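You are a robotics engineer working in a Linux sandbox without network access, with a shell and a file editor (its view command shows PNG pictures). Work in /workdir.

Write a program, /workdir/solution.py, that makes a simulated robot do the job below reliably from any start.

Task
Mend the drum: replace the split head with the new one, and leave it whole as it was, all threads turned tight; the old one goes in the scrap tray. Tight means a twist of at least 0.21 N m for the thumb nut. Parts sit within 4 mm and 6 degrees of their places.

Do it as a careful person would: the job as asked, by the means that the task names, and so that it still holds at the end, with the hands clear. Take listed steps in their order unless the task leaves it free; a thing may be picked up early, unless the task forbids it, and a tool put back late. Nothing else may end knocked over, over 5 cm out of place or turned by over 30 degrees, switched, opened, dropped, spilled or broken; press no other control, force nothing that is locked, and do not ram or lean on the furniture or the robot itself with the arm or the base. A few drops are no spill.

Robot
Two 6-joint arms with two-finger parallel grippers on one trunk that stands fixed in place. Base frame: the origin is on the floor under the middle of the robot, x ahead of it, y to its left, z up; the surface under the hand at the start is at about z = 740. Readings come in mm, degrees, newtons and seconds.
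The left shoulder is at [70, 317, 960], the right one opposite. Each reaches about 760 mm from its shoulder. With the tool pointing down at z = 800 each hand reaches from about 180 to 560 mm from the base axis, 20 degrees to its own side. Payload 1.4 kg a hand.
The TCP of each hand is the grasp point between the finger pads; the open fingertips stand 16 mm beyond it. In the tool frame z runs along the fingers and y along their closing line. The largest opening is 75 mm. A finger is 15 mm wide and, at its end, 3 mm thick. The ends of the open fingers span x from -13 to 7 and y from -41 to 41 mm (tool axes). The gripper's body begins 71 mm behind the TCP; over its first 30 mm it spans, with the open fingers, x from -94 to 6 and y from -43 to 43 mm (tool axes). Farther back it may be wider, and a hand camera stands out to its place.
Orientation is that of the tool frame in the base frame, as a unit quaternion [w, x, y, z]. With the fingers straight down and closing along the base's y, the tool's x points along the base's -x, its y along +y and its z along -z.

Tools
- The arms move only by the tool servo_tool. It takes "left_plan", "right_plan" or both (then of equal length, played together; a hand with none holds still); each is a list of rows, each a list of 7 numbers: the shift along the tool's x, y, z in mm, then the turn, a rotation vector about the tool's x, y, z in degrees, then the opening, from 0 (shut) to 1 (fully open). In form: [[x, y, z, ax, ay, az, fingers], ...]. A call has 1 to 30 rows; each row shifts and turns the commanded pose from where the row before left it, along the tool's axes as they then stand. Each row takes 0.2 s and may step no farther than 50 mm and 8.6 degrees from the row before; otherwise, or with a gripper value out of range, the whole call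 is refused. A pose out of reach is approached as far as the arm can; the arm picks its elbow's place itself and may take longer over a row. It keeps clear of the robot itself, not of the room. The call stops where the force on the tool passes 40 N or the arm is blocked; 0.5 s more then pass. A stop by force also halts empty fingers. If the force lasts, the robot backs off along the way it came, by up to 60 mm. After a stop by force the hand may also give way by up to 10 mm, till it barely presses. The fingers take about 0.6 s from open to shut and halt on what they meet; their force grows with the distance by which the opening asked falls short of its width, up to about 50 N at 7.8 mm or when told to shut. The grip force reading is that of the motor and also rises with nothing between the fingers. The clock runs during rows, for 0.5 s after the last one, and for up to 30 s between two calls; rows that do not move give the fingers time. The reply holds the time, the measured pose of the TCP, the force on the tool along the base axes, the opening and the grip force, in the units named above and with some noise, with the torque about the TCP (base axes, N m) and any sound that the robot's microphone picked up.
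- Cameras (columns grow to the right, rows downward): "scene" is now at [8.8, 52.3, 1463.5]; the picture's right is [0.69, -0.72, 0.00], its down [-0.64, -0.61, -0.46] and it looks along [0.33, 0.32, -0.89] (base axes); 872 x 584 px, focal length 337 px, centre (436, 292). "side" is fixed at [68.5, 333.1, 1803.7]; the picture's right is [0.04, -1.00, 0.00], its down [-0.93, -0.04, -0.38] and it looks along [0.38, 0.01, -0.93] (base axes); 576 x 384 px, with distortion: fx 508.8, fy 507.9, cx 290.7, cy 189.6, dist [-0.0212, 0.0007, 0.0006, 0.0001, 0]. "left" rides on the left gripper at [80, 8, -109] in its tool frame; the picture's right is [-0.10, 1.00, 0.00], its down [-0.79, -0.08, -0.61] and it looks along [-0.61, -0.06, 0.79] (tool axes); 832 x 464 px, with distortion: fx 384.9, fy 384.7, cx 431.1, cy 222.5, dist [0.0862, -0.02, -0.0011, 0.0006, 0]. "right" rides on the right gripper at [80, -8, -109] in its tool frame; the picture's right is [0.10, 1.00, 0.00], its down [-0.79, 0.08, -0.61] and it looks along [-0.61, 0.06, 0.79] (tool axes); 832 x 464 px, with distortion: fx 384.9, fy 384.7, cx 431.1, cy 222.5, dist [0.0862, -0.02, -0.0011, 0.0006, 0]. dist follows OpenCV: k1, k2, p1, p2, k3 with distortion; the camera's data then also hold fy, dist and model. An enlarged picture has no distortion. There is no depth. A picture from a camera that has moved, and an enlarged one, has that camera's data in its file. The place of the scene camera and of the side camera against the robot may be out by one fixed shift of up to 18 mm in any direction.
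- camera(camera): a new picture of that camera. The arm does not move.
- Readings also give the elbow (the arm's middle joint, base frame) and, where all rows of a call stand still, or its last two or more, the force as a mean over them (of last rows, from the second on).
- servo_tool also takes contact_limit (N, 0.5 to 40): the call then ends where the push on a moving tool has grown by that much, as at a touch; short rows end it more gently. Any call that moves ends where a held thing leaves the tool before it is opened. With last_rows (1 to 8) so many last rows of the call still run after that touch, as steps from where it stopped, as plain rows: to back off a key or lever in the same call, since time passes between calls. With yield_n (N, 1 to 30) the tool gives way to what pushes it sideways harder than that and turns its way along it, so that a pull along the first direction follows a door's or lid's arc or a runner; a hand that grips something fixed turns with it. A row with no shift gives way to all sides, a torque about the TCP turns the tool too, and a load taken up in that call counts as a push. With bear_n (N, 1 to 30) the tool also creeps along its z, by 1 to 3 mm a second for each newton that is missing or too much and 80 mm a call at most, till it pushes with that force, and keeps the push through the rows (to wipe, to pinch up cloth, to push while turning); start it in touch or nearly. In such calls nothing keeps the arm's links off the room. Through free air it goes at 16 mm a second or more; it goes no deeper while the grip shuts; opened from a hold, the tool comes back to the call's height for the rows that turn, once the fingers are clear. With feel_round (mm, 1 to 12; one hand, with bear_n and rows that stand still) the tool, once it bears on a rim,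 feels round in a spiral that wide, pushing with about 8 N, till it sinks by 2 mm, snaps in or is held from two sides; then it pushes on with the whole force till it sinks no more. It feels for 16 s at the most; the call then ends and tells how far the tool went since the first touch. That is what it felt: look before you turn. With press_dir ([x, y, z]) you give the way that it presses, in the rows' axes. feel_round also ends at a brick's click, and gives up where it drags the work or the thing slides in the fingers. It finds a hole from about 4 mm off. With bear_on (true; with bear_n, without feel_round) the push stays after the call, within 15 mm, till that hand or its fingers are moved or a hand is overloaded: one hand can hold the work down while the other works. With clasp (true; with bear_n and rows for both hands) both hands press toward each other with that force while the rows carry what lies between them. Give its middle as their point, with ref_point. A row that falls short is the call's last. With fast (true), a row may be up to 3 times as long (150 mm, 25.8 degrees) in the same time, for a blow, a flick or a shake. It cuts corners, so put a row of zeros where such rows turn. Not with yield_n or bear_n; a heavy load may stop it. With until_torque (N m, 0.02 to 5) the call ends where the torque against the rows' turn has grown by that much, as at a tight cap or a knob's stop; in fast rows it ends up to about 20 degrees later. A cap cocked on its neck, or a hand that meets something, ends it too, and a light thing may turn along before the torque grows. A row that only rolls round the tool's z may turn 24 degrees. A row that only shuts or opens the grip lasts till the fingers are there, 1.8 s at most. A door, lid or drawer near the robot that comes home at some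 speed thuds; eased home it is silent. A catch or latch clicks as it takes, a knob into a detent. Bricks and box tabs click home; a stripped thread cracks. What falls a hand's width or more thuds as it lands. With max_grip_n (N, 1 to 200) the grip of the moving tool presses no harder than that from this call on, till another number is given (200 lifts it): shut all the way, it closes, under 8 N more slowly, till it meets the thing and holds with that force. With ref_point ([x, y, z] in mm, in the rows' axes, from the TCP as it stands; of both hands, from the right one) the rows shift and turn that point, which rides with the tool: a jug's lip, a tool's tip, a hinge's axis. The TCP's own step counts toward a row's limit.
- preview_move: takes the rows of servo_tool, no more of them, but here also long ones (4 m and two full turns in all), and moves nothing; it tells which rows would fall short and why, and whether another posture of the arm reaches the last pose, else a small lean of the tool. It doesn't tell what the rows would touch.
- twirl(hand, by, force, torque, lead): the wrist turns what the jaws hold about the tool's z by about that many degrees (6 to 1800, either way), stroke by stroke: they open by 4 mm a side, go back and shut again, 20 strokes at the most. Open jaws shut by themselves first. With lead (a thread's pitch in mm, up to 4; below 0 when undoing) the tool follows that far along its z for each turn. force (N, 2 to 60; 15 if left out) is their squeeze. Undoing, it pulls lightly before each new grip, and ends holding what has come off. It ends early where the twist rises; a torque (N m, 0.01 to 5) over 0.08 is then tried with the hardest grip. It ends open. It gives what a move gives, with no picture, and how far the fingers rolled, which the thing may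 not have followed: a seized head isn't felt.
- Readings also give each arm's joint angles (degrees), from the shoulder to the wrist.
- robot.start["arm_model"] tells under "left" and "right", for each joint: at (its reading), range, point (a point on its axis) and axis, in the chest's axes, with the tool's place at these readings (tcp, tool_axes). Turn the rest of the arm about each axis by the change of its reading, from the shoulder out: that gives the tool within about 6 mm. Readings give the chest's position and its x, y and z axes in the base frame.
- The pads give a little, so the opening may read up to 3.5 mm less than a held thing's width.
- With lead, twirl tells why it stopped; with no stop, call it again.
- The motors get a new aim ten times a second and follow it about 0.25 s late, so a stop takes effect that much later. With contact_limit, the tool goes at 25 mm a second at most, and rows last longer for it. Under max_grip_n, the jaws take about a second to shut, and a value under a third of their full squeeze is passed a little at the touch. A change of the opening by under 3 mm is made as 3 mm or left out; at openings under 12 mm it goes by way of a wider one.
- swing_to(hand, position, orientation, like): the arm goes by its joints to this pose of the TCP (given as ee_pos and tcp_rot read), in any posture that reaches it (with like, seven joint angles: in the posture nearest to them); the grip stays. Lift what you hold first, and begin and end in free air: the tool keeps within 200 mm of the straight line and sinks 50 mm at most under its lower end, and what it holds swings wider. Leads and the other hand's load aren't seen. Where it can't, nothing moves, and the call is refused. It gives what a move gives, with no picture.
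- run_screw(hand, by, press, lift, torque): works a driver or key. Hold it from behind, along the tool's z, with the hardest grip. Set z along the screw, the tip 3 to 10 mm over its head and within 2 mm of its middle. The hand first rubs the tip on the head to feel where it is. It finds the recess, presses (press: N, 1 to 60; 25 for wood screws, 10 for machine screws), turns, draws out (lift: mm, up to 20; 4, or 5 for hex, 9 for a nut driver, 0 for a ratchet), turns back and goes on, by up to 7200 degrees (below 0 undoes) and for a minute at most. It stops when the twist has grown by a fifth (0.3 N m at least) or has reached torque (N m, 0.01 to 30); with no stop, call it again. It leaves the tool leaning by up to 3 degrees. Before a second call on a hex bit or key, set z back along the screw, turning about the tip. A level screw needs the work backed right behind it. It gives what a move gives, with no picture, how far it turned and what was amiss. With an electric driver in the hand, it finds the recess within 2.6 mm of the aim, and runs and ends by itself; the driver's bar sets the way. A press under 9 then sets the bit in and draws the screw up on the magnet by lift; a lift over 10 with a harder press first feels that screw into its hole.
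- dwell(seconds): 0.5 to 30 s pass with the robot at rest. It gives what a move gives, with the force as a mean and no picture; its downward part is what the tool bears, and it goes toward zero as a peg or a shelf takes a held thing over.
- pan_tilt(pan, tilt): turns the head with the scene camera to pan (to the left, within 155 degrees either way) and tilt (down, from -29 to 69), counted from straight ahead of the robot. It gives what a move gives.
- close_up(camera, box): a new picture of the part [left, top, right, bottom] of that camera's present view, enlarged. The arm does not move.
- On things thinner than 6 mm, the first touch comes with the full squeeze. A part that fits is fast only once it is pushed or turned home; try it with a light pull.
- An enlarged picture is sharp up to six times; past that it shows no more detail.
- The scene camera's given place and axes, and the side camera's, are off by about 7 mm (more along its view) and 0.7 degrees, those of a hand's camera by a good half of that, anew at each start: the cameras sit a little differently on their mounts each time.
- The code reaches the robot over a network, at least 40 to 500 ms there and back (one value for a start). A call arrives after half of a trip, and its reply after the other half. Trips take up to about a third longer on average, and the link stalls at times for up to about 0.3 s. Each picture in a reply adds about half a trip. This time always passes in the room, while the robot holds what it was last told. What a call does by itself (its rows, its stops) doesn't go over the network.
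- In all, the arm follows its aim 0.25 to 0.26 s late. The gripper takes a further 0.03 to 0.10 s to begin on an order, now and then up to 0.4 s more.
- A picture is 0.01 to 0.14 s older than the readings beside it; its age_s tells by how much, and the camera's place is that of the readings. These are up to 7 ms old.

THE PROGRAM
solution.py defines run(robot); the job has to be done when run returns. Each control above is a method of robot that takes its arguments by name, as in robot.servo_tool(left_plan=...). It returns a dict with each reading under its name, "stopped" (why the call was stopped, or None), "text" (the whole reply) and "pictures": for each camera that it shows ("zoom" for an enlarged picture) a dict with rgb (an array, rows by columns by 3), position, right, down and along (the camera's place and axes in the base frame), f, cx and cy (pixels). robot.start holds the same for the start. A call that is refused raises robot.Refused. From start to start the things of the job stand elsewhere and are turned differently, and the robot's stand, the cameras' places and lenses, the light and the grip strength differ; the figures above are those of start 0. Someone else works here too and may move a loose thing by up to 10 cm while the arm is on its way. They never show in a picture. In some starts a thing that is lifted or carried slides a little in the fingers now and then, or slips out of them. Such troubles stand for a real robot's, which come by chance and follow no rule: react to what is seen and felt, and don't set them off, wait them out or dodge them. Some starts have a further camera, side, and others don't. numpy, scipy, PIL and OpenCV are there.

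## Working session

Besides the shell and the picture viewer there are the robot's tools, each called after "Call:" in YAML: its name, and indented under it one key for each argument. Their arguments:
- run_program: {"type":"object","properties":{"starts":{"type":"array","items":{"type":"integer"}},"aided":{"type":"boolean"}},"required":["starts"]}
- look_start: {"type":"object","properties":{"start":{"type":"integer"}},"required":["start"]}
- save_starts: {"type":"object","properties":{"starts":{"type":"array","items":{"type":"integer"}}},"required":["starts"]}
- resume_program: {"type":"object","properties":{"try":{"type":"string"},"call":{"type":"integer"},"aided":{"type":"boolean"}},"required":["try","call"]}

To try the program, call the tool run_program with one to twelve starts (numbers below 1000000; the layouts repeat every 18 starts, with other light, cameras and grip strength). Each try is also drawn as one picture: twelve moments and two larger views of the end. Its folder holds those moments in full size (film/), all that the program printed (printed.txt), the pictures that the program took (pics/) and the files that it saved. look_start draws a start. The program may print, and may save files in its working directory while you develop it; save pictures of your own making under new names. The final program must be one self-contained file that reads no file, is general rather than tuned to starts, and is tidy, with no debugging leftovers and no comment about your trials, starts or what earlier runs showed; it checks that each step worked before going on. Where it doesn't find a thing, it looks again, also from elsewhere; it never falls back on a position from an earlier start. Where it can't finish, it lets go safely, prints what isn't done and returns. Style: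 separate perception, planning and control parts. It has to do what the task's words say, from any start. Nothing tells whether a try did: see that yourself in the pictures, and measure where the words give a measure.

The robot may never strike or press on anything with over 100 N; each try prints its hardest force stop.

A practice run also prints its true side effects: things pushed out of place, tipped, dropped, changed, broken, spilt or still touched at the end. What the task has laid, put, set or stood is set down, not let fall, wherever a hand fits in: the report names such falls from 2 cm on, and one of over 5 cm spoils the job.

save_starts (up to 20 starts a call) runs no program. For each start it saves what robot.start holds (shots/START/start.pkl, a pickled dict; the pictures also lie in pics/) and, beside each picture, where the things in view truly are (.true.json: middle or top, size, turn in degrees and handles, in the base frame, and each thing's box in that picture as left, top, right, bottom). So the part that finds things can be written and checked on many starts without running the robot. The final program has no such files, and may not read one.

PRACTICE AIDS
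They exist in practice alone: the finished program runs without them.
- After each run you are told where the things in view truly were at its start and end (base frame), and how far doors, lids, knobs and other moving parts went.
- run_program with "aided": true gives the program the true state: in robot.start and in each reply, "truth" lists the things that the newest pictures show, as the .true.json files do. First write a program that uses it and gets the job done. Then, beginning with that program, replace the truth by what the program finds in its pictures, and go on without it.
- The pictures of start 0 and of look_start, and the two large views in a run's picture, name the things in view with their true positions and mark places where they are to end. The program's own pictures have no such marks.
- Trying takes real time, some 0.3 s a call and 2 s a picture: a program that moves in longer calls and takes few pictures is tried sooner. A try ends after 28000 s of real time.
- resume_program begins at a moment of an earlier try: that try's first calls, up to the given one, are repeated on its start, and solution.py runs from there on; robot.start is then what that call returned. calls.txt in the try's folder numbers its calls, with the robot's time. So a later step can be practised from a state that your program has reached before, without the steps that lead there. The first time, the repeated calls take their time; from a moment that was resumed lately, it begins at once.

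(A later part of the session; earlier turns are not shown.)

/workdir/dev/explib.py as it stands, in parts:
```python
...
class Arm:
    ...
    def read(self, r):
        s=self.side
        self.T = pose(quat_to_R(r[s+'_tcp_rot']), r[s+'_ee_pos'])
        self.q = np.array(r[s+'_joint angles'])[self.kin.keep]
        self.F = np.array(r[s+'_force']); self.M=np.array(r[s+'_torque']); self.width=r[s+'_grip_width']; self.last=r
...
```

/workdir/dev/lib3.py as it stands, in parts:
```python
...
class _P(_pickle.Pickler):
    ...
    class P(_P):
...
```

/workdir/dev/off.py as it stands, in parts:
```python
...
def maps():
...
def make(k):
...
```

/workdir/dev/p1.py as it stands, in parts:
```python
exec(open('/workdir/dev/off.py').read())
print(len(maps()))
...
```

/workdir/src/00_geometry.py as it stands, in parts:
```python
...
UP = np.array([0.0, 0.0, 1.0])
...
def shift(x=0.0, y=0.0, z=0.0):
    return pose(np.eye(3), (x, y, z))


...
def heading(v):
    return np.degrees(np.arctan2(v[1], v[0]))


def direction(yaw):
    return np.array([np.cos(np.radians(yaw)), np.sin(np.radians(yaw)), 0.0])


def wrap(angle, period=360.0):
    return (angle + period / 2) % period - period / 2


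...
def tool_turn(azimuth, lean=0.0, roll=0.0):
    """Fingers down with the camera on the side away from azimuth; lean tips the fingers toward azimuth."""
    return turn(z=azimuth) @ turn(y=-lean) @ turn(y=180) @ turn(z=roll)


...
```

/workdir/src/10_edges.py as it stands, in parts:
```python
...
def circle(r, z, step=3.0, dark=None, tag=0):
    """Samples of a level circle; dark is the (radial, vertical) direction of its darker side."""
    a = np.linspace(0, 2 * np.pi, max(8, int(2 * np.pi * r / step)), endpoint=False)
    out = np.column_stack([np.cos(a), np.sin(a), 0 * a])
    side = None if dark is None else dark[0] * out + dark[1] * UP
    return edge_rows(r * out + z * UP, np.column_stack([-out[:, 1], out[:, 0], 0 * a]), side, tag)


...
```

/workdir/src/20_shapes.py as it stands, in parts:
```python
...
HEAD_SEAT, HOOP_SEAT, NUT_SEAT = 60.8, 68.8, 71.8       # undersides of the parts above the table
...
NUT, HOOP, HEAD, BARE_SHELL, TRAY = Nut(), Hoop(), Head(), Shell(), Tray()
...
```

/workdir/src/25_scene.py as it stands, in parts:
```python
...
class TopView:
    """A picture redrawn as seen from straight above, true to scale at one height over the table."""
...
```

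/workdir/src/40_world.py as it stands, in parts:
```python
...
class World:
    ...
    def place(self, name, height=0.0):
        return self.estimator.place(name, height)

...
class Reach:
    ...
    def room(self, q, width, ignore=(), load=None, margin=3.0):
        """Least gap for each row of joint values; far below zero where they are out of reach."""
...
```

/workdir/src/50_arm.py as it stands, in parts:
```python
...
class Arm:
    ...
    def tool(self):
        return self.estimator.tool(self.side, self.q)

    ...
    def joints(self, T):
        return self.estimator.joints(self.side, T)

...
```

```bash
cd /workdir && cat src/60_eyes.py src/70_nuts.py dev/devlib.py dev/lib3.py dev/e11.py dev/off.py
```

```text
# ======================================================================================
# Looking: the head's and the hands' cameras keep the world up to date
# ======================================================================================

class Unfinished(Exception):
    """The job cannot go on; the text says why."""


class Crew:
    """Both arms and the cameras. One arm works at a time while the other is parked at its side."""

    def __init__(self, robot):
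        self.robot, self.world = robot, World()
        self.arms = {side: Arm(robot, side, self.world) for side in ("left", "right")}
        self.calibrated = set()
        self.pan = robot.start["head pan, tilt"][0]

    @property
    def reaches(self):
        return [arm.reach for arm in self.arms.values()]

    def park(self, arm):
        goal = PARKED * [1 if arm.side == "left" else -1, 1, 1, 1, 1, 1]
        if np.abs(arm.aim - goal).max() > 3:
            if "drum" not in self.world.estimator.slots:
                arm.travel(np.r_[arm.aim[0], goal[1:]], rest=0)
            arm.travel(goal, rest=0)
        points = np.array([arm.kin.base, *arm.kin.frames(arm.q)[0], arm.tool[:3, 3]])
        balls = np.vstack([np.linspace(a, b, 4) for a, b in zip(points[1:3], points[2:4])] + [points[[0, 4, 5]]])
        for other in self.arms.values():
            if other is not arm:
                other.reach.other_arm = np.column_stack([balls, np.full(len(balls), 65)])

    def take_arm(self, side):
        """Make one arm the working one."""
        self.park(self.arms["right" if side == "left" else "left"])
        arm = self.arms[side]
        if side not in self.calibrated:
            self.calibrate(arm)
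        return arm

    def overviews(self):
        """Pictures of the table from above, from one place after another."""
        for arm in self.arms.values():
            self.park(arm)
        for pan, tilt in ((0, 60), (25, 52), (-25, 52), (55, 45), (-55, 45)):
            self.robot.pan_tilt(pan=self.pan + pan, tilt=tilt)
            for camera in ["scene"] + ["side"] * (pan == 0 and "side" in self.robot.start["pictures"]):
                pic = head_picture(self.robot.camera(camera=camera)["pictures"][camera])
                box = glare_box(pic)
                if box:
                    pic = head_picture(self.robot.close_up(camera=camera, box=box)["pictures"]["zoom"])
                yield pic

    def survey(self):
        """Find the drum, the new head, the tray, the leaflet and the bare wood."""
        world = self.world
        for pic in self.overviews():
            drum = find_drum(pic, pic.pose)
            if drum is None:
                continue
            colours = Colours(pic, pic.pose, drum)
            head, tray = find_new_head(pic, pic.pose, colours, drum), find_tray(pic, pic.pose, colours)
            if head is not None and tray is not None:
                break
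        else:
            raise Unfinished("the drum, the new head and the tray were not all found")
        wood, leaflet = map_table(pic, pic.pose, colours, [(drum, 95), (head, 47)])
        world.wood, world.leaflet = distance_from(~wood), distance_from(leaflet)
        world.surveyed = drum[:3, 3]
        for name, T in (("drum", drum), ("new head", head), ("tray", tray)):
            world.estimator.put(name, T, (12, 12, 1.5))
        world.standing["new head"] = (HEAD_RADIUS, NEW_HEAD_LEVEL + HEAD_HEIGHT)

    def look(self, arm, name, shape, level=0.0, doubts=((0, 0),), least=0.3, box=None, others=()):
        """Measure a thing with a hand's camera, allowing for ever larger moves (mm, degrees) until it is found."""
        estimator = self.world.estimator
        pic = arm.picture(box)
        for mm, degrees in doubts:
            before = estimator.P.copy()
            estimator.doubt(name, mm, degrees)
            guess, cov = estimator.expect(arm.side, arm.q, arm.mount, name, level)
            fit = locate(pic, shape, guess, cov, others)
            seen(self, arm, name, pic, shape, guess, cov, fit, others, mm)  #DBG
            if fit.support > least and fit.surprise < 40:
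                estimator.observe(arm.side, arm.q, arm.mount, name, level, fit)
                return fit
            estimator.P = before
        return None

    def held(self, arm, shape, guess, sigma, pivot, box=None, others=()):
        """The fit of a held thing, as a pose in the tool's frame. sigma tells how far it may have slid and turned,
        along the tool's axes and about a pivot in the tool's frame."""
        pic = arm.picture(box)
        centred = Group([(shape, shift(*-pivot) @ guess)])
        fit = locate(pic, centred, inv(arm.mount) @ shift(*pivot), np.diag(np.square(sigma)), others)
        cv2.imwrite(f'o{Logged.count:04d}.jpg', draw(pic, centred, fit.T, others), [1, 70])  #DBG
        fit.T = arm.mount @ fit.T @ shift(*-pivot) @ guess
        note(' held #', Logged.count, 'sup %.2f n %d' % (fit.support, fit.count), 'moved', untwist(shift(*-pivot) @ fit.T @ inv(guess) @ shift(*pivot)), 'origin', fit.T[:3, 3] - guess[:3, 3], 'tilt %.1f' % tilt_of(arm.tool @ fit.T))  #DBG
        return fit

    def calibrate(self, arm):
        """Learn where the camera sits against the fingers, and the arm's errors from views round the drum."""
        world, views = self.world, 0
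        for turned, lean, distance in ((0, 10, 320), (50, 20, 260), (90, 0, 260), (0, 40, 250), (-50, 20, 260), (-90, 0, 260)):
            q = plan_view(arm.reach, arm.mount, world.place("drum", 80)[:3, 3], turned, distance, lean)
            if q is None:
                continue
            arm.travel(q, Arm.FULL_WIDTH)
            if views == 0:
                fit = locate(arm.picture(masked=False), Fingers(arm.width), inv(arm.given_mounts[0]),
                             np.diag(np.square([4, 4, 4, 0.3, 0.3, 0.3])))
                note('fingers', fit.support, untwist(inv(arm.given_mounts[0]) @ inv(fit.T)))  #DBG
                arm.mount = inv(fit.T)
            views += self.look(arm, "drum", world.drum(), doubts=((0, 0), (10, 3), (50, 15))) is not None
        if views < 3:
            raise Unfinished(f"the {arm.side} hand's camera does not find the drum")
        if not self.calibrated:
            world.map_shift = (world.place("drum")[:3, 3] - world.surveyed) * [1, 1, 0]
            for name in ("new head", "tray"):
                world.estimator.put(name, shift(*world.map_shift) @ world.place(name), (8, 8, 1.5))
        self.calibrated.add(arm.side)
        note('errors', world.estimator.x[world.estimator.slots[arm.side]][:18], 'drum', world.place("drum")[:2, 3])  #DBG


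# ======================================================================================
# The job: thumb nuts
# ======================================================================================

class NutWork:
    """Turns the thumb nut of one rod in strokes about its own axis."""

    FIRM = 24.0         # opening asked of fingers that hold the knob
    THREAD = 6.5        # mm, and so turns, from the seat to where the nut comes free
    HELD_BOX = (330, 90, 530, 290)

    def __init__(self, crew, i):
        self.crew, self.world, self.i = crew, crew.world, i
        self.strokes = plan_strokes(self.world, crew.reaches, i)
        if self.strokes is None:
            raise Unfinished("a thumb nut is out of reach")
        self.arm = crew.take_arm(self.strokes.side)
        self.strokes = plan_strokes(self.world, [self.arm.reach], i) or self.strokes
        self.azimuth = self.strokes.middle
        self.bias = {}
        note('NUT', i, self.strokes.__dict__)  #DBG

    def grip_pose(self, azimuth, rise=0.0):
        return nut_grip(self.world.rod(self.i, self.world.nuts[self.i] + rise), azimuth, self.strokes.lean)

    def look(self):
        return self.crew.look(self.arm, "drum", self.world.drum(), doubts=((1.5, 0.7), (6, 5), (40, 15)))

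    def approach(self, azimuth):
        self.azimuth = azimuth
        self.arm.travel(self.arm.joints(self.grip_pose(azimuth, 20)), NUT_CLEAR + 10)
        self.look()
        self.arm.glide(self.grip_pose(azimuth), step=8, free=True)

    def arc(self, azimuth, step, offset=np.eye(4), rise=0.0):
        """Read joint values that carry the hand round the nut, starting and ending gently."""
        count = int(abs(azimuth - self.azimuth) / step) + 2
        speed = np.minimum(np.minimum(np.arange(count), np.arange(count)[::-1]) + 1, 2.0)
        shares = np.cumsum(speed) / speed.sum()
        return list(self.arm.joints(np.array([self.grip_pose(self.azimuth + s * (azimuth - self.azimuth), s * rise) @ offset
                                              for s in shares])))

    def swing_back(self, azimuth):
        """Take the open fingers round the knob to where the next stroke begins."""
        bias = self.bias.get(azimuth, np.zeros(3))
        path = self.arc(azimuth, 24, shift(*bias))
        self.arm.play(path + path[-1:], [NUT_CLEAR] * (len(path) + 1), fast=True)
        self.azimuth = azimuth
        miss = (inv(self.grip_pose(azimuth)) @ self.arm.tool)[:3, 3]
        self.bias[azimuth] = np.clip(bias - 0.5 * miss, -4, 4)
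        note('   back miss', miss, 'bias', bias)  #DBG

    def stroke(self, azimuth, step=24.0, press=0.0, release=True, **options):
        """Close on the knob and turn it to an azimuth; returns the degrees that the fingers turned."""
        arm, start = self.arm, self.arm.tool
        miss = np.clip((inv(self.grip_pose(self.azimuth)) @ start)[:3, 3], -3, 3) * [1, 0, 1]
        path = self.arc(azimuth, step, shift(*miss), (azimuth - self.azimuth) / 360 - press)
        if arm.opening > self.FIRM:
            arm.grip(self.FIRM)
        arm.play(path + path[-1:], fast=step > 8.5, **options)
        asked = azimuth - self.azimuth
        turned = asked + wrap(heading(arm.tool[:, 1]) - heading(start[:, 1]) - asked)
        self.azimuth += turned
        self.world.nuts[self.i] = max(self.world.nuts[self.i] + turned / 360, NUT_SEAT)
        note('   stroke %.1f' % turned, 'end miss', (inv(self.grip_pose(self.azimuth) @ shift(*miss)) @ arm.tool)[:3, 3], 'w', arm.width, 'M', arm.torque, 'F', arm.force)  #DBG
        if release:
            arm.grip(NUT_CLEAR)
        return turned

    def spin(self, degrees):
        """Turn a free-running nut by at least so many degrees; the fingers end open."""
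        ends = (self.strokes.lo, self.strokes.hi)[::1 if degrees > 0 else -1]
        left = abs(degrees)
        while left > 0:
            if self.arm.opening > self.FIRM or abs(self.azimuth - ends[1]) < 20:
                self.swing_back(ends[0])
            left -= abs(self.stroke(ends[1], press=1.0 * (degrees < 0)))
            self.look()

    def in_hand(self):
        return inv(self.arm.tool) @ shift(*self.world.rod(self.i, self.world.nuts[self.i]))

    def measure_held(self, guess):
        fit = self.crew.held(self.arm, NUT, guess, (3, 0.5, 2, 0.7, 4, 0.1), PINCH, self.HELD_BOX)
        note('   true', truth_of(self.crew.robot, 'thumb nut', self.arm.tool[:3, 3]), 'est', apply(self.arm.tool @ fit.T, [0, 0, 18.6]))  #DBG
        return fit.T if fit.support > 0.2 else guess

    def carry_pose(self, foot, azimuth, nut):
        """The tool pose that has the held nut's foot at a point."""
        R = tool_turn(azimuth, self.strokes.lean)
        return shift(*(foot - apply(R, nut[:3, 3]))) @ R

    def take_off(self):
        arm, world, i = self.arm, self.world, self.i
        self.approach(self.strokes.lo)
        self.stroke(self.strokes.lo + 40, step=4, release=False)
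        self.spin(360 * (self.THREAD + 0.3))
        world.nuts[i] = NUT_SEAT + self.THREAD
        self.swing_back(self.strokes.middle - 15)
        self.stroke(self.strokes.middle + 15, step=8, release=False)
        nut = self.in_hand()
        del world.nuts[i]
        arm.glide(shift(z=8) @ arm.tool, step=3)
        self.crew.look(arm, "drum", world.drum(), doubts=((1.5, 0.7),), others=[(NUT, inv(arm.mount) @ nut)])
        arm.glide(shift(z=20) @ arm.tool, step=8, free=True)
        return self.measure_held(nut)

    def stand(self, nut, name, keep_out):
        arm, world = self.arm, self.world
        arm.reach.load = rim_balls(nut, 8, (0,))

        def grips(place):
            return [self.carry_pose(place, heading(place - arm.kin.base) + a, nut) for a in (0, -25, 25, -50, 50)]
        place, T = plan_spot(world, arm.reach, KNOB_RADIUS, world.rod(self.i), grips, 60, keep_out)
        arm.travel(arm.joints(shift(z=20) @ T))
        nut = self.measure_held(nut)
        T = self.carry_pose(place, heading(T[:, 1]) - 90, nut)
        arm.lower(T)
        arm.relax()
        world.estimator.put(name, shift(*apply(arm.tool, nut[:3, 3])), (2, 2, 0.01))
        arm.grip(33)
        arm.grip(55)
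        arm.reach.load = np.zeros((0, 4))
        arm.glide(shift(z=30) @ arm.tool, step=10)
        world.standing[name] = (KNOB_RADIUS, NUT_HEIGHT)
        return self.crew.look(arm, name, NUT, box=(310, 30, 550, 270))

    def pick(self, name):
        arm, world = self.arm, self.world
        foot = world.place(name)[:3, 3]
        azimuths = heading(foot - arm.kin.base) + np.array([0, -25, 25, -50, 50, -80, 80])
        q = arm.joints(np.array([nut_grip(foot, a, self.strokes.lean) for a in azimuths]))
        azimuth = azimuths[np.argmax(arm.reach.room(q, 55, [name, "table"]) > 10)]
        arm.travel(arm.joints(nut_grip(foot + 30 * UP, azimuth, self.strokes.lean)), 55)
        self.crew.look(arm, name, NUT, doubts=((2, 0), (8, 0)), box=(310, 30, 550, 270))
        T = nut_grip(world.place(name)[:3, 3], azimuth, self.strokes.lean)
        arm.glide(T, step=8, free=True)
        note('   pick miss', (inv(T) @ arm.tool)[:3, 3])  #DBG
        nut = inv(arm.tool) @ world.place(name)
        nut[1, 3] = 0
        arm.grip(33)
        arm.grip(self.FIRM)
        del world.standing[name]
        arm.reach.load = rim_balls(nut, 8, (0,))
        arm.glide(shift(z=30) @ arm.tool, step=10, free=True)
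        return self.measure_held(nut)

    def put_on(self, nut):
        arm, world, i = self.arm, self.world, self.i
        self.azimuth = self.strokes.middle
        offset = np.zeros(3)
        arm.travel(arm.joints(self.carry_pose(world.rod(i, ROD_TOP + 14), self.azimuth, nut)))
        for attempt in range(12):
            nut = self.measure_held(nut)
            self.crew.look(arm, "drum", world.drum(), doubts=((1.5, 0.7), (6, 5), (40, 15)), others=[(NUT, inv(arm.mount) @ nut)])
            T = self.carry_pose(world.rod(i, ROD_TOP) + offset, self.azimuth, nut)
            arm.glide(shift(z=-12) @ T, step=3)
            miss = apply(arm.tool, nut[:3, 3]) - world.rod(i, ROD_TOP)
            note('INSERT', attempt, offset, 'miss', miss, 'F', arm.force)  #DBG
            if miss[2] < -4.5:
                break
            offset = (offset - miss * [0.6, 0.6, 0]) if attempt % 2 == 0 else 1.5 * direction(60 * attempt)
            arm.glide(shift(z=12) @ T, step=5)
        arm.reach.load = np.zeros((0, 4))
        world.nuts[i] = NUT_SEAT + self.THREAD
        self.stroke(self.strokes.lo, step=8, press=2)
        self.look()


# ---- development only
import pickle as _pickle, time as _time
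np.set_printoptions(precision=2, suppress=True, linewidth=220)
LOG=[]; _notes=open('notes.txt','w')
def note(*a): print(*a,file=_notes,flush=True)
class Logged:
    def __init__(self, robot):
        self._r=robot; self.start=robot.start; self.Refused=robot.Refused; self.n=0; self.t0=_time.time(); self.truth=robot.start.get('truth')
        LOG.append(('start',{}, self._strip(robot.start)))
    def _strip(self,r):
        o={k:v for k,v in r.items() if k!='pictures'}
        o['pictures']={c:{a:b for a,b in p.items() if a!='rgb'} for c,p in r.get('pictures',{}).items()}
        return o
    def __getattr__(self,name):
        f=getattr(self._r,name)
        def g(**kw):
            r=f(**kw); self.n+=1; Logged.count=self.n
            LOG.append((name,kw,self._strip(r)))
            self.truth=r.get('truth',self.truth)
            extra=[l for l in r['text'].split('\n') if not l.startswith(('left_','right_','t:','chest','head pan','left joints','right joints'))]
            if name not in ('camera','close_up') and (extra or r.get('stopped')): note('   #',self.n,name,r.get('stopped'),extra)
            return r
        return g
Logged.count=0
def dump(): _pickle.dump(LOG,open('log.pkl','wb'))
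def draw(pic,shape,T,others=(),img=None,col=None):
    if img is None: img=np.ascontiguousarray(pic.rgb[...,::-1]).copy()
    rows,px,n,s=visible_edges(pic,shape,T,others)
    cols=[(0,0,255),(0,255,0),(255,0,0),(255,0,255),(255,255,0),(0,160,255)]
    for r,p in zip(rows,px):
        cv2.circle(img,tuple(np.rint(p*16).astype(int)),12,col or cols[int(r[9])%6],-1,cv2.LINE_AA,4)
    return img
def things(robot,name):
    t=robot.truth; t=t['things'] if isinstance(t,dict) else t
    return [x for x in t if x['name']==name and 'centre' in x]
def show(arm,tag='',T=None):
    note(tag,'#',Logged.count,'t',arm.reply['t'],'p',arm.tool[:3,3].round(1),*(('miss',(arm.tool[:3,3]-T[:3,3]).round(1)) if T is not None else ()),'lead',(arm.command-arm.q).round(2),'F',arm.force.round(1),'M',arm.torque,'w',arm.width,arm.reply[arm.side+'_grip_force'])
def truth_of(robot,name,near=None):
    t=robot.truth
    if t is None: return None
    ts=things(robot,name)
    if not ts: return None
    x=min(ts,key=lambda n:flat_distance(n['centre'],near)) if near is not None else ts[0]
    return x['centre'],x['yaw'],x['tilt']
def seen(crew,arm,name,pic,shape,guess,cov,fit,others,mm):
    W=crew.world; P=W.place(name)
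    tn={'drum':'small drum shell','hoop':'drum hoop','tray':'scrap tray','old head':'split head'}.get(name,'thumb nut' if name.startswith('nut') else name)
    note(' look',name,mm,'#',Logged.count,'sup %.2f n %d sur %.1f'%(fit.support,fit.count,fit.surprise),'d',untwist(inv(guess)@fit.T).round(1),'est',P[:2,3].round(1),'%.1f'%heading(P[:,0]),'true',truth_of(crew.robot,tn,P[:3,3]))
    cv2.imwrite(f'o{Logged.count:04d}.jpg',draw(pic,shape,fit.T,others),[1,70])
class _P(_pickle.Pickler):
    def persistent_id(self,o):
        if isinstance(o,Logged): return 'robot'
        if isinstance(o,type) and globals().get(o.__name__) is o and o.__module__==Crew.__module__: return 'C:'+o.__name__
        if any(o is v for v in (NUT,HOOP,HEAD,TRAY)): return 'G:'+[k for k in ('NUT','HOOP','HEAD','TRAY') if globals()[k] is o][0]
    def reducer_override(self,o):
        if type(o).__module__==Crew.__module__ and not isinstance(o,type): return (object.__new__,(type(o),),o.__dict__)
        return NotImplemented
def checkpoint(name,*objs):
    import copyreg
    class P(_P):
        def reducer_override(self,o):
            if type(o).__module__==Crew.__module__ and not isinstance(o,type): return (copyreg._reconstructor,(type(o),object,None),{k:({a:b for a,b in v.items() if a!='pictures'} if k=='reply' else v) for k,v in o.__dict__.items()})
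            return NotImplemented
    with open(f'ck_{name}.pkl','wb') as f: P(f).dump((Logged.count,objs))
    note('CHECKPOINT',name,Logged.count)
def restore(robot,path):
    class U(_pickle.Unpickler):
        def persistent_load(self,i): return robot if i=='robot' else globals()[i[2:]]
    n,objs=U(open(path,'rb')).load(); robot.n=Logged.count=n
    return objs
def run(robot):
    robot=Logged(robot)
    try: main(robot)
    except BaseException:
        import traceback; note(traceback.format_exc()); raise
    finally: dump(); note('real',_time.time()-robot.t0)
def main(robot):
    crew=Crew(robot); W=crew.world
    crew.survey()
    far=W.place('new head')[0,3]<665
    i=(max if far else min)(range(4),key=lambda i:W.rod(i)[0])
    n=NutWork(crew,i); s=n.strokes; arm=n.arm
    def tr(tag):
        robot.camera(camera=arm.side); note(tag,'Mz',arm.torque[2],'lead',(arm.command-arm.q).round(2),truth_of(robot,'thumb nut',arm.tool[:3,3]),truth_of(robot,'drum hoop'))
    nut=n.take_off(); tr('OFF'); checkpoint('off',crew,n,nut)
    n.stand(nut,'nut 0',[]); tr('STOOD'); checkpoint('stood',crew,n)
    nut=n.pick('nut 0'); checkpoint('picked',crew,n,nut)
    n.put_on(nut); tr('ON'); checkpoint('on',crew,n)
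    while W.nuts[i]-NUT_SEAT>1.3:
        n.swing_back(s.hi); n.stroke(s.lo,press=1); n.look(); tr('run %.2f'%(W.nuts[i]-NUT_SEAT))
    checkpoint('down',crew,n)
    for k in range(14):
        if n.azimuth-s.lo<30 or arm.opening>30: arm.grip(NUT_CLEAR); n.look(); n.swing_back(s.hi)
        n.stroke(s.lo,6,release=False,until_torque=0.25); tr('until %.2f'%(W.nuts[i]-NUT_SEAT))
        if arm.reply['stopped']:
            for m in range(6):
                n.stroke(n.azimuth-7,4,release=False); tr('step')
                if arm.torque[2]<0.15 and m>0 or arm.torque[2]>0.42: break
            if arm.torque[2]>0.25: break
    arm.grip(NUT_CLEAR); n.look(); tr('open')
import pickle,sys,glob,time,os
def note(*a): pass
exec(''.join(open(f).read() for f in sorted(glob.glob('/workdir/src/*.py'))))
np.set_printoptions(precision=1, suppress=True, linewidth=220)
START=pickle.load(open('/workdir/shots/0/start.pkl','rb'))
def maps():
    if os.path.exists('/workdir/dev/maps.pkl'): return pickle.load(open('/workdir/dev/maps.pkl','rb'))
    out={}
    for f in sorted(glob.glob('/workdir/runs/01[34]_start*/scene.pkl')):
        data,t=pickle.load(open(f,'rb'))[0]; t=t['things'] if isinstance(t,dict) else t
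        pic=head_picture(data); D=find_drum(pic,pic.pose); col=Colours(pic,pic.pose,D); H=find_new_head(pic,pic.pose,col,D); Tr=find_tray(pic,pic.pose,col)
        if H is None: H=upright(686,167,771); continue
        w,l=map_table(pic,pic.pose,col,[(D,95),(H,47)]); c=[x for x in t if x['name']=='drum hoop'][0]['centre']
        out[int(f.split('start')[1].split('/')[0])%18]=(D,H,Tr,w,l,np.r_[np.array(c[:2])-D[:2,3],0])
    pickle.dump(out,open('/workdir/dev/maps.pkl','wb')); return out
def make(k):
    D,H,Tr,w,l,s=maps()[k]; W=World(); W.map_shift=s; W.wood=distance_from(~w); W.leaflet=distance_from(l)
    R=[]
    for side in ('left','right'):
        kin=Kinematics(START,side); W.estimator.add_arm(side,kin); R.append(Reach(W,side,kin))
    for n,T in (('drum',D),('new head',H),('tray',Tr)): W.estimator.put(n,shift(*s)@T)
    W.standing['new head']=(HEAD_RADIUS,47)
    return W,R
```

View /workdir/start0/pics/000_scene.png

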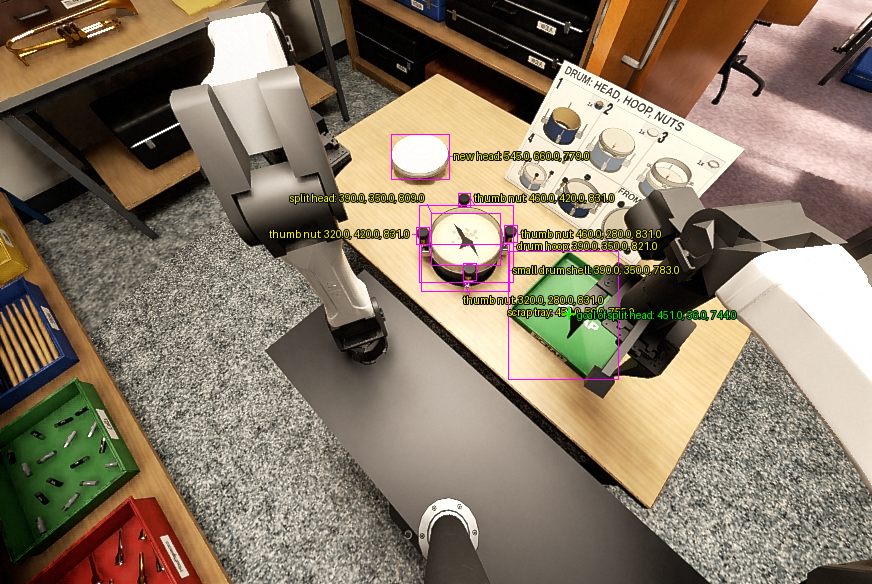

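```bash
cd /workdir && cat > dev/p2.py <<'EOF'
exec(open('/workdir/dev/off.py').read())
M=maps(); tiles=[]
def side_grip(centre,azimuth,pitch,roll,r_tip=78,z=8):
    tip=centre-direction(azimuth)*r_tip+z*UP
    return shift(*tip)@tool_turn(azimuth,90-pitch,roll)@shift(-0.5,0,-16)
for k in sorted(M):
    W,R=make(k); W.nuts={}; W.hoop_on=False
    if k==0: print(R[0].kin.lo,R[0].kin.hi,R[0].kin.links,R[0].kin.tool[:3,3])
    img=np.zeros(TopView.CELLS+(3,),np.uint8); img[W.wood>0]=(120,170,200); img[W.leaflet==0]=(255,255,255)
    img=cv2.resize(np.ascontiguousarray(img[::-1,::-1]),None,fx=1,fy=1)
    def px(P): i=(np.array(P[:2])-W.map_shift[:2]-TopView.CORNER)/4; return (int(429-i[1]),int(239-i[0]))
    for n,c in (('drum',(0,0,255)),('new head',(255,0,0)),('tray',(0,255,0))): cv2.circle(img,px(W.place(n)[:3,3]),21,c,1)
    cv2.putText(img,str(k),(5,20),0,0.7,(0,255,255),2); tiles.append(img)
    if k not in (0,1,2,5,7,10,13,17): continue
    D=W.place('drum',HEAD_SEAT); H=W.place('new head',31); yaw=heading(D[:,0])
    print('layout',k,'yaw %.0f'%yaw)
    for r in R:
        for name,C,az,ign in (('old',D,np.array([yaw+45+90*j+d for j in range(4) for d in (-20,0,20)]),['drum']),('new',H,np.arange(-180,180,20.),['new head'])):
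            s=''
            for pitch in (8,15,22):
                ok=np.zeros(len(az),bool)
                for roll in (-90,90):
                    q=r.joints(np.array([side_grip(C[:3,3],a,pitch,roll) for a in az])); q2=r.joints(np.array([side_grip(C[:3,3],a,pitch,roll,110) for a in az]))
                    ok|=np.minimum(r.room(q,32,ign),r.room(q2,32,ign))>2
                s+=' p%d:%s'%(pitch,','.join('%d'%wrap(a) for a in az[ok]))
            print('  ',r.side,name,s)
tiles+= [np.zeros_like(tiles[0])]*(-len(tiles)%4)
cv2.imwrite('view/maps.png',np.vstack([np.hstack(tiles[i:i+4]) for i in range(0,len(tiles),4)]))
EOF
python3 dev/p2.py
```

```text
[-173.  -88.  -88.  -88.  -88. -118.] [148. 118.  85.  88.  88. 118.] [array([20., -0.,  0.]), array([ -0.,   0., 264.]), array([245. ,   0. ,  60.1]), array([74.1, -0. ,  0. ])] [166.2   0.  -43.9]
layout 0 yaw 45
   left old  p8:69 p15:69 p22:69
   left new  p8:-20,0 p15:-20,0,20 p22:0,20
   right old  p8:69,89,109 p15:69,89 p22:69,89
   right new  p8: p15: p22:
layout 1 yaw 0
   left old  p8: p15:-64 p22:-64
   left new  p8:-60 p15:-60,-40 p22:-60,-40
   right old  p8: p15:65 p22:65
   right new  p8: p15: p22:
layout 2 yaw 90
   left old  p8:-64,25 p15:-64,25 p22:-64,-44,25
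   left new  p8:-40,-20,60 p15:-40,-20,60 p22:-40,-20,60
   right old  p8:65 p15:65 p22:25,45,65
   right new  p8:60 p15:60 p22:60
layout 5 yaw 90
   left old  p8: p15:-115 p22:-115
   left new  p8:-60,-40 p15:-60,-40,-20 p22:-60,-40,-20
   right old  p8: p15: p22:
   right new  p8: p15: p22:
layout 7 yaw 90
   left old  p8: p15:-64 p22:-64
   left new  p8:-60,-40,-20 p15:-40,-20 p22:-40,-20,0
   right old  p8: p15:65 p22:65
   right new  p8: p15: p22:
layout 10 yaw -0
   left old  p8: p15:-65 p22:-65
   left new  p8:-60,-40,-20 p15:-60,-40,-20,0 p22:-40,-20,0
   right old  p8: p15:64 p22:64
   right new  p8: p15: p22:
layout 13 yaw 0
   left old  p8: p15:-64 p22:-64
   left new  p8:-40,-20 p15:-40,-20,0 p22:-40,-20,0,20
   right old  p8: p15:65 p22:65
   right new  p8: p15: p22:
layout 17 yaw 0
   left old  p8: p15: p22:-114,-64
   left new  p8:-60,-40,-20 p15:-60,-40,-20 p22:-60,-40,-20
   right old  p8:65 p15:65 p22:65
   right new  p8: p15: p22:
```

View /workdir/view/maps.png

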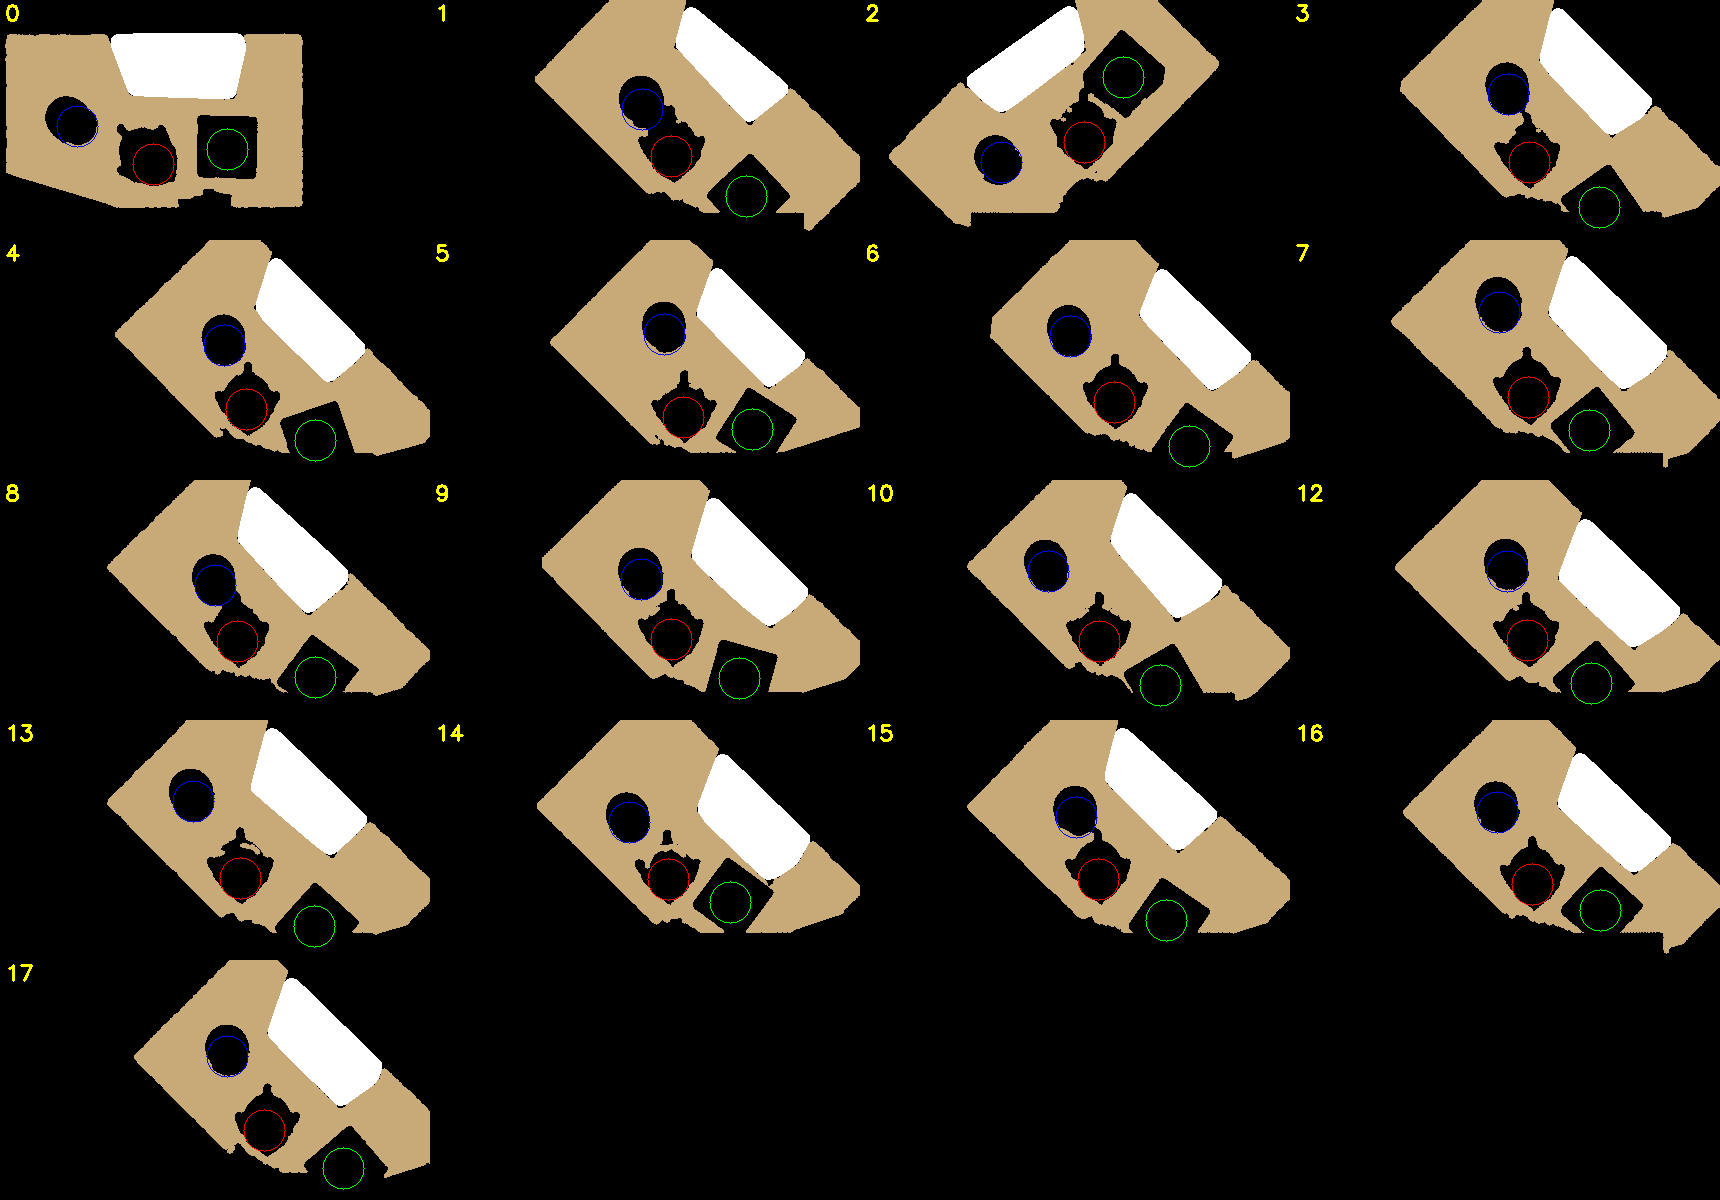

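```bash
cd /workdir && cat > dev/p3.py <<'EOF'
exec(open('/workdir/dev/off.py').read())
M=maps()
def side_grip(centre,azimuth,pitch,roll,r_tip=78,z=8):
    tip=centre-direction(azimuth)*r_tip+z*UP
    return shift(*tip)@tool_turn(azimuth,90-pitch,roll)@shift(-0.5,0,-16)
def runs(az,ok):
    e=np.flatnonzero(np.diff(np.r_[0,ok,0])).reshape(-1,2); return ' '.join('%d..%d'%(az[a],az[b-1]) for a,b in e)
az=np.arange(-180,180,3.)
for k in (0,1,2,4,5,6,14,17):
    W,R=make(k); W.nuts={}; W.hoop_on=False
    D=W.place('drum',HEAD_SEAT); Tr=W.place('tray',4)
    print('layout',k)
    for r in R:
      for roll in (-90,90):
        s=''
        for pitch in (5,10,15,20):
            ok=np.ones(len(az),bool)
            for rt,z in ((78,8),(105,8),(78,50)):
                q=r.joints(np.array([side_grip(D[:3,3],a,pitch,roll,rt,z) for a in az])); ok&=r.room(q,32,['drum'],margin=5)>3
            s+=' | p%d: %s'%(pitch,runs(az,ok))
        s+='  TRAY'
        for pitch in (20,35):
            ok=np.ones(len(az),bool)
            for rt,z in ((70,40),(110,50),(70,110)):
                q=r.joints(np.array([side_grip(Tr[:3,3],a,pitch,roll,rt,z) for a in az])); ok&=r.room(q,32,['tray'],margin=5)>8
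            s+=' | p%d: %s'%(pitch,runs(az,ok))
        print('  ',r.side[0],roll,s)
EOF
python3 dev/p3.py
```

```text
layout 0
   l -90  | p5: 66..66 | p10: 72..72 | p15: -54..-54 | p20: -60..-54  TRAY | p20:  | p35: -102..-99 -90..-72 -39..-30
   l 90  | p5: 57..57 | p10: 54..63 | p15: 54..72 | p20: 54..75  TRAY | p20: 24..33 | p35: -51..-48 18..39
   r -90  | p5: 72..99 114..117 | p10: 69..111 | p15: 66..102 | p20: 66..99  TRAY | p20: 66..72 | p35: -21..-18 42..63
   r 90  | p5: 57..60 66..75 84..93 | p10: 54..99 | p15: 54..99 | p20: 54..99  TRAY | p20: 54..102 | p35: 21..105
layout 1
   l -90  | p5:  | p10: -72..-69 | p15: -75..-63 | p20: -105..-99 -75..-57  TRAY | p20:  | p35: -120..-111 -102..-99
   l 90  | p5:  | p10:  | p15:  | p20:   TRAY | p20:  | p35: -96..-93
   r -90  | p5:  | p10:  | p15:  | p20:   TRAY | p20:  | p35: 93..99
   r 90  | p5:  | p10: 69..75 90..90 | p15: 63..75 | p20: 57..75  TRAY | p20:  | p35: -93..-93 84..93
layout 2
   l -90  | p5:  | p10: -72..-57 | p15: -75..-51 | p20: -75..-42  TRAY | p20:  | p35: -39..-36 -30..-27
   l 90  | p5:  | p10: 18..30 | p15: 15..33 | p20: -57..-57 9..36  TRAY | p20:  | p35: -36..-21
   r -90  | p5:  | p10: -18..-15 75..81 | p15: -18..-9 66..75 | p20: -18..-9 45..72  TRAY | p20: 15..51 | p35: 9..42
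   r 90  | p5:  | p10: 63..75 99..99 | p15: 54..75 99..99 | p20: 24..75 99..99  TRAY | p20: 18..54 | p35: -9..48
layout 4
   l -90  | p5:  | p10: -105..-99 -75..-75 | p15: -108..-99 -75..-69 | p20: -111..-99 -75..-63  TRAY | p20:  | p35: -120..-117
   l 90  | p5:  | p10:  | p15:  | p20:   TRAY | p20:  | p35: -96..-93
   r -90  | p5:  | p10:  | p15:  | p20:   TRAY | p20: 78..78 | p35: 93..96
   r 90  | p5:  | p10: 72..72 | p15: 66..75 | p20: 60..75  TRAY | p20:  | p35: -96..-93 78..90
layout 5
   l -90  | p5:  | p10: -111..-99 -90..-90 | p15: -114..-99 -75..-75 | p20: -117..-99 -75..-69  TRAY | p20:  | p35: 
   l 90  | p5:  | p10:  | p15:  | p20:   TRAY | p20:  | p35: 
   r -90  | p5:  | p10:  | p15:  | p20:   TRAY | p20: 63..66 | p35: 
   r 90  | p5:  | p10: 69..72 | p15: 69..75 | p20: 69..75  TRAY | p20: 57..60 | p35: 63..78
layout 6
   l -90  | p5:  | p10: -105..-99 -75..-72 | p15: -108..-99 -75..-66 | p20: -108..-99 -75..-57  TRAY | p20:  | p35: -111..-102
   l 90  | p5:  | p10:  | p15: -78..-78 | p20: -75..-69  TRAY | p20:  | p35: 
   r -90  | p5:  | p10:  | p15:  | p20:   TRAY | p20:  | p35: -111..-102 66..78
   r 90  | p5:  | p10: 66..75 | p15: 57..75 | p20: 51..75  TRAY | p20:  | p35: -117..-105 54..72
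layout 14
   l -90  | p5:  | p10: -99..-96 -72..-69 | p15: -102..-96 -72..-63 | p20: -105..-96 -75..-57  TRAY | p20:  | p35: 
   l 90  | p5:  | p10:  | p15:  | p20:   TRAY | p20:  | p35: -87..-78
   r -90  | p5:  | p10:  | p15:  | p20:   TRAY | p20:  | p35: 
   r 90  | p5:  | p10: 69..75 | p15: 63..75 | p20: 57..75  TRAY | p20: 75..78 | p35: 78..78
layout 17
   l -90  | p5:  | p10: -111..-99 | p15: -111..-99 -75..-69 | p20: -114..-99 -75..-63  TRAY | p20:  | p35: -105..-105
   l 90  | p5:  | p10: -90..-90 | p15:  | p20: -78..-75  TRAY | p20:  | p35: 
   r -90  | p5:  | p10:  | p15:  | p20:   TRAY | p20: 39..42 | p35: -123..-105 57..63
   r 90  | p5:  | p10: 63..75 | p15: 57..75 | p20: 57..75  TRAY | p20: 36..36 | p35: -129..-123 39..57
```

```bash
cd /workdir && for s in 1 114; do echo == $s; grep -A400 "CHECKPOINT down" runs/017_start$s/notes.txt | grep -E "^(until|step|open)|stroke" | cut -c1-210 | tail -24; done; cat runs/017_start1/printed.txt | head -20; python3 - <<'EOF'
import pickle
L=pickle.load(open('/workdir/runs/017_start1/log.pkl','rb'))
t=L[-1][2]['truth']; print(type(t)); 
for x in (t['things'] if isinstance(t,dict) else t): print(x)
EOF
```

```text
== 1
   stroke -120.1 end miss [-1.31 -0.43  1.54] w 27.5 M [0.08 0.05 0.07] F [-6.6  0.5 -2.2]
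until 0.70 Mz 0.07 lead [ 0.3   1.01 -1.79  1.54  0.16  0.26] ([515.0, 47.0, 831.0], -48.0, 0) ([421.0, 23.0, 821.0], -122.0, 0)
   stroke -51.4 end miss [-1.7   0.17  0.9 ] w 28.0 M [ 0.02  0.06 -0.18] F [0.  0.1 0.5]
until 0.56 Mz -0.18 lead [0. 0. 0. 0. 0. 0.] ([515.0, 47.0, 831.0], -100.0, 0) ([421.0, 23.0, 821.0], -122.0, 0)
   stroke -5.1 end miss [0.02 0.47 0.14] w 28.0 M [ 0.03 -0.26  0.32] F [-5.5  1.1 -1.4]
step Mz 0.32 lead [ 0.47  0.65 -0.88  0.61 -1.65  1.99] ([515.0, 47.0, 831.0], -105.0, 0) ([421.0, 23.0, 821.0], -122.0, 0)
   stroke -5.1 end miss [ 0.08  0.52 -0.03] w 28.0 M [ 0.27 -0.02  0.3 ] F [-3.4 -0.2  0.2]
step Mz 0.3 lead [ 0.43  0.67 -0.87  0.58 -1.55  1.99] ([515.0, 47.0, 831.0], -110.0, 0) ([421.0, 23.0, 821.0], -122.0, 0)
   stroke -6.1 end miss [ 0.03 -5.47 -0.32] w 28.0 M [ 0.49 -0.41  0.36] F [-5.7 -1.1  0.5]
step Mz 0.36 lead [ 1.01  0.93 -1.22  0.65 -1.29  1.73] ([511.0, 42.0, 831.0], -116.0, 0) ([415.0, 28.0, 821.0], -128.0, 0)
   stroke -6.4 end miss [-0.56 -9.86  0.77] w 28.0 M [ 0.42 -0.52  0.35] F [-7.4 -0.5 -0.6]
step Mz 0.35 lead [ 1.42  0.75 -0.87  0.07 -1.11  1.91] ([507.0, 39.0, 831.0], -122.0, 0) ([410.0, 34.0, 821.0], -134.0, 0)
   stroke -7.0 end miss [ -0.68 -14.8    0.6 ] w 28.0 M [ 0.37 -0.45  0.38] F [-8.1 -1.5  0.7]
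step Mz 0.38 lead [ 1.49  0.8  -0.72 -0.89  0.03  2.  ] ([502.0, 35.0, 831.0], -129.0, 2) ([405.0, 43.0, 823.0], -140.0, 2)
   stroke -6.4 end miss [ -1.58 -19.5    0.72] w 28.0 M [ 0.42 -0.37  0.45] F [-10.1  -1.6   0.8]
step Mz 0.45 lead [ 1.67  1.35 -1.68 -0.48  0.46  3.18] ([497.0, 33.0, 831.0], -135.0, 3) ([401.0, 51.0, 825.0], -147.0, 3)
open Mz 0.08 lead [ 1.22  1.35 -1.52 -0.7   0.8   2.25] ([494.0, 33.0, 831.0], -134.0, 0) ([395.0, 51.0, 821.0], -146.0, 0)
== 114
   stroke -209.0 end miss [ 1.51  0.65 -0.01] w 28.1 M [-0.01  0.06  0.03] F [ 3.6 -7.3  1.1]
until 0.40 Mz 0.03 lead [ 0.38 -1.16  0.51  0.07 -0.32  1.24] ([312.0, -69.0, 831.0], 155.0, 0) ([409.0, -69.0, 821.0], -135.0, 0)
   stroke -44.6 end miss [ 1.87 -0.32  0.09] w 28.1 M [-0.3 -0.1 -0.2] F [ 2.2 -3.6  1.9]
until 0.27 Mz -0.2 lead [0. 0. 0. 0. 0. 0.] ([312.0, -69.0, 831.0], 111.0, 0) ([409.0, -69.0, 821.0], -135.0, 0)
   stroke -4.0 end miss [0.36 0.07 0.17] w 28.1 M [-0.11  0.02  0.3 ] F [0.3 0.  1.3]
step Mz 0.3 lead [-0.38  1.07 -1.31  0.82  0.5   3.14] ([312.0, -69.0, 831.0], 107.0, 0) ([409.0, -69.0, 821.0], -135.0, 0)
   stroke -3.7 end miss [-0.1   0.12  0.15] w 28.1 M [-0.05  0.02  0.31] F [-4.4  4.7  0.7]
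step Mz 0.31 lead [-0.48  1.05 -1.28  0.83  0.57  3.39] ([312.0, -69.0, 831.0], 104.0, 0) ([409.0, -69.0, 821.0], -135.0, 0)
   stroke -3.9 end miss [-0.12 -0.04  0.02] w 28.1 M [-0.34 -0.08  0.3 ] F [-4.9  6.5 -0.5]
step Mz 0.3 lead [-0.5   0.57 -0.43  0.15  0.66  3.13] ([312.0, -69.0, 831.0], 100.0, 0) ([409.0, -69.0, 821.0], -135.0, 0)
   stroke -2.1 end miss [ 0.19 -0.14 -0.01] w 28.1 M [-0.29  0.    0.62] F [-4.3  5.2 -0.1]
step Mz 0.62 lead [-0.58  0.97 -1.14  0.54  0.62  4.89] ([312.0, -69.0, 831.0], 98.0, 0) ([409.0, -69.0, 821.0], -135.0, 0)
open Mz 0.04 lead [-0.09  0.94 -1.05  0.47  0.21  1.74] ([312.0, -69.0, 831.0], 98.0, 0) ([409.0, -69.0, 821.0], -135.0, 0)
<class 'list'>
{'name': 'new head', 'centre': [609.0, 120.0, 779.0], 'size': [169.0, 169.0, 16.0], 'yaw': -131.0, 'tilt': 0, 'foot_top_z': [771.0, 787.0]}
{'name': 'drum hoop', 'centre': [395.0, 51.0, 821.0], 'size': [178.0, 178.0, 24.0], 'yaw': -146.0, 'tilt': 0, 'foot_top_z': [809.0, 833.0]}
{'name': 'thumb nut', 'centre': [378.0, -46.0, 831.0], 'size': [29.0, 29.0, 37.0], 'yaw': -146.0, 'tilt': 0, 'foot_top_z': [812.0, 849.0]}
{'name': 'thumb nut', 'centre': [494.0, 33.0, 831.0], 'size': [29.0, 29.0, 37.0], 'yaw': -134.0, 'tilt': 0, 'foot_top_z': [812.0, 849.0]}
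{'name': 'thumb nut', 'centre': [416.0, 149.0, 831.0], 'size': [29.0, 29.0, 37.0], 'yaw': -146.0, 'tilt': 0, 'foot_top_z': [812.0, 849.0]}
{'name': 'thumb nut', 'centre': [300.0, 70.0, 831.0], 'size': [29.0, 29.0, 37.0], 'yaw': -146.0, 'tilt': 0, 'foot_top_z': [812.0, 849.0]}
{'name': 'split head', 'centre': [395.0, 51.0, 809.0], 'size': [169.0, 169.0, 16.0], 'yaw': -146.0, 'tilt': 0, 'foot_top_z': [801.0, 817.0]}
{'name': 'scrap tray', 'top': [258.0, -286.0, 744.0], 'size': [220.0, 220.0], 'yaw': -137.0}
{'name': 'small drum shell', 'centre': [397.0, 52.0, 783.0], 'size': [168.0, 168.0, 86.0], 'yaw': -146.0, 'tilt': 0, 'foot_top_z': [740.0, 826.0]}
{'name': 'leaflet', 'centre': [757.0, -220.0, 873.0], 'size': [420.0, 193.0, 265.0], 'yaw': -136.0, 'tilt': 0, 'foot_top_z': [740.0, 1005.0]}
{'name': 'scrap tray', 'centre': [258.0, -286.0, 755.0], 'size': [230.0, 230.0, 30.0], 'yaw': -137.0, 'tilt': 0, 'foot_top_z': [740.0, 770.0]}
```

```bash
cd /workdir && cat runs/017_start29/notes.txt | cut -c1-200 | head -30; ls runs/017_start29/pics | head -40
```

```text
   route 1 0
   route 1 0
   route 1 0
   route 1 0
drum 0.5455119634565168 [np.float32(0.29848772), np.float32(0.31846866), np.float32(0.2059166)]
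head 0.0 []
tray 0.6298311390025005 [np.float32(0.7108018)]
drum 0.0 []
drum 0.5297293032828433 [np.float32(0.34101295), np.float32(0.31802648), np.float32(0.2605923)]
head 0.0 []
tray 0.6176678992443445 [np.float32(0.7504992)]
drum 0.5821301663213484 [np.float32(0.37619057)]
head 0.0 []
tray 0.6084243957839703 [np.float32(0.7669592)]
drum 0.556587935705094 [np.float32(0.38929516), np.float32(0.31654617), np.float32(0.22034378)]
head 0.0 []
tray 0.7037421279828355 [np.float32(0.2759153)]
drum 0.10366641174132551 [np.float32(0.31611848)]
Traceback (most recent call last):
  File "solution.py", line 1612, in run
    try: main(robot)
         ~~~~^^^^^^^
  File "solution.py", line 1618, in main
    crew.survey()
    ~~~~~~~~~~~^^
  File "solution.py", line 1312, in survey
    raise Unfinished("the drum, the new head and the tray were not all found")
<run_path>.Unfinished: the drum, the new head and the tray were not all found

real 36.6943359375
000_left.json
000_left.png
000_right.json
000_right.png
000_scene.json
000_scene.png
000_side.json
000_side.png
007_scene.json
007_scene.png
008_zoom.json
008_zoom.png
009_side.json
009_side.png
010_zoom.json
010_zoom.png
012_scene.json
012_scene.png
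013_zoom.json
013_zoom.png
015_scene.json
015_scene.png
016_zoom.json
016_zoom.png
018_scene.json
018_scene.png
019_zoom.json
019_zoom.png
021_scene.json
021_scene.png
022_zoom.json
022_zoom.png
```

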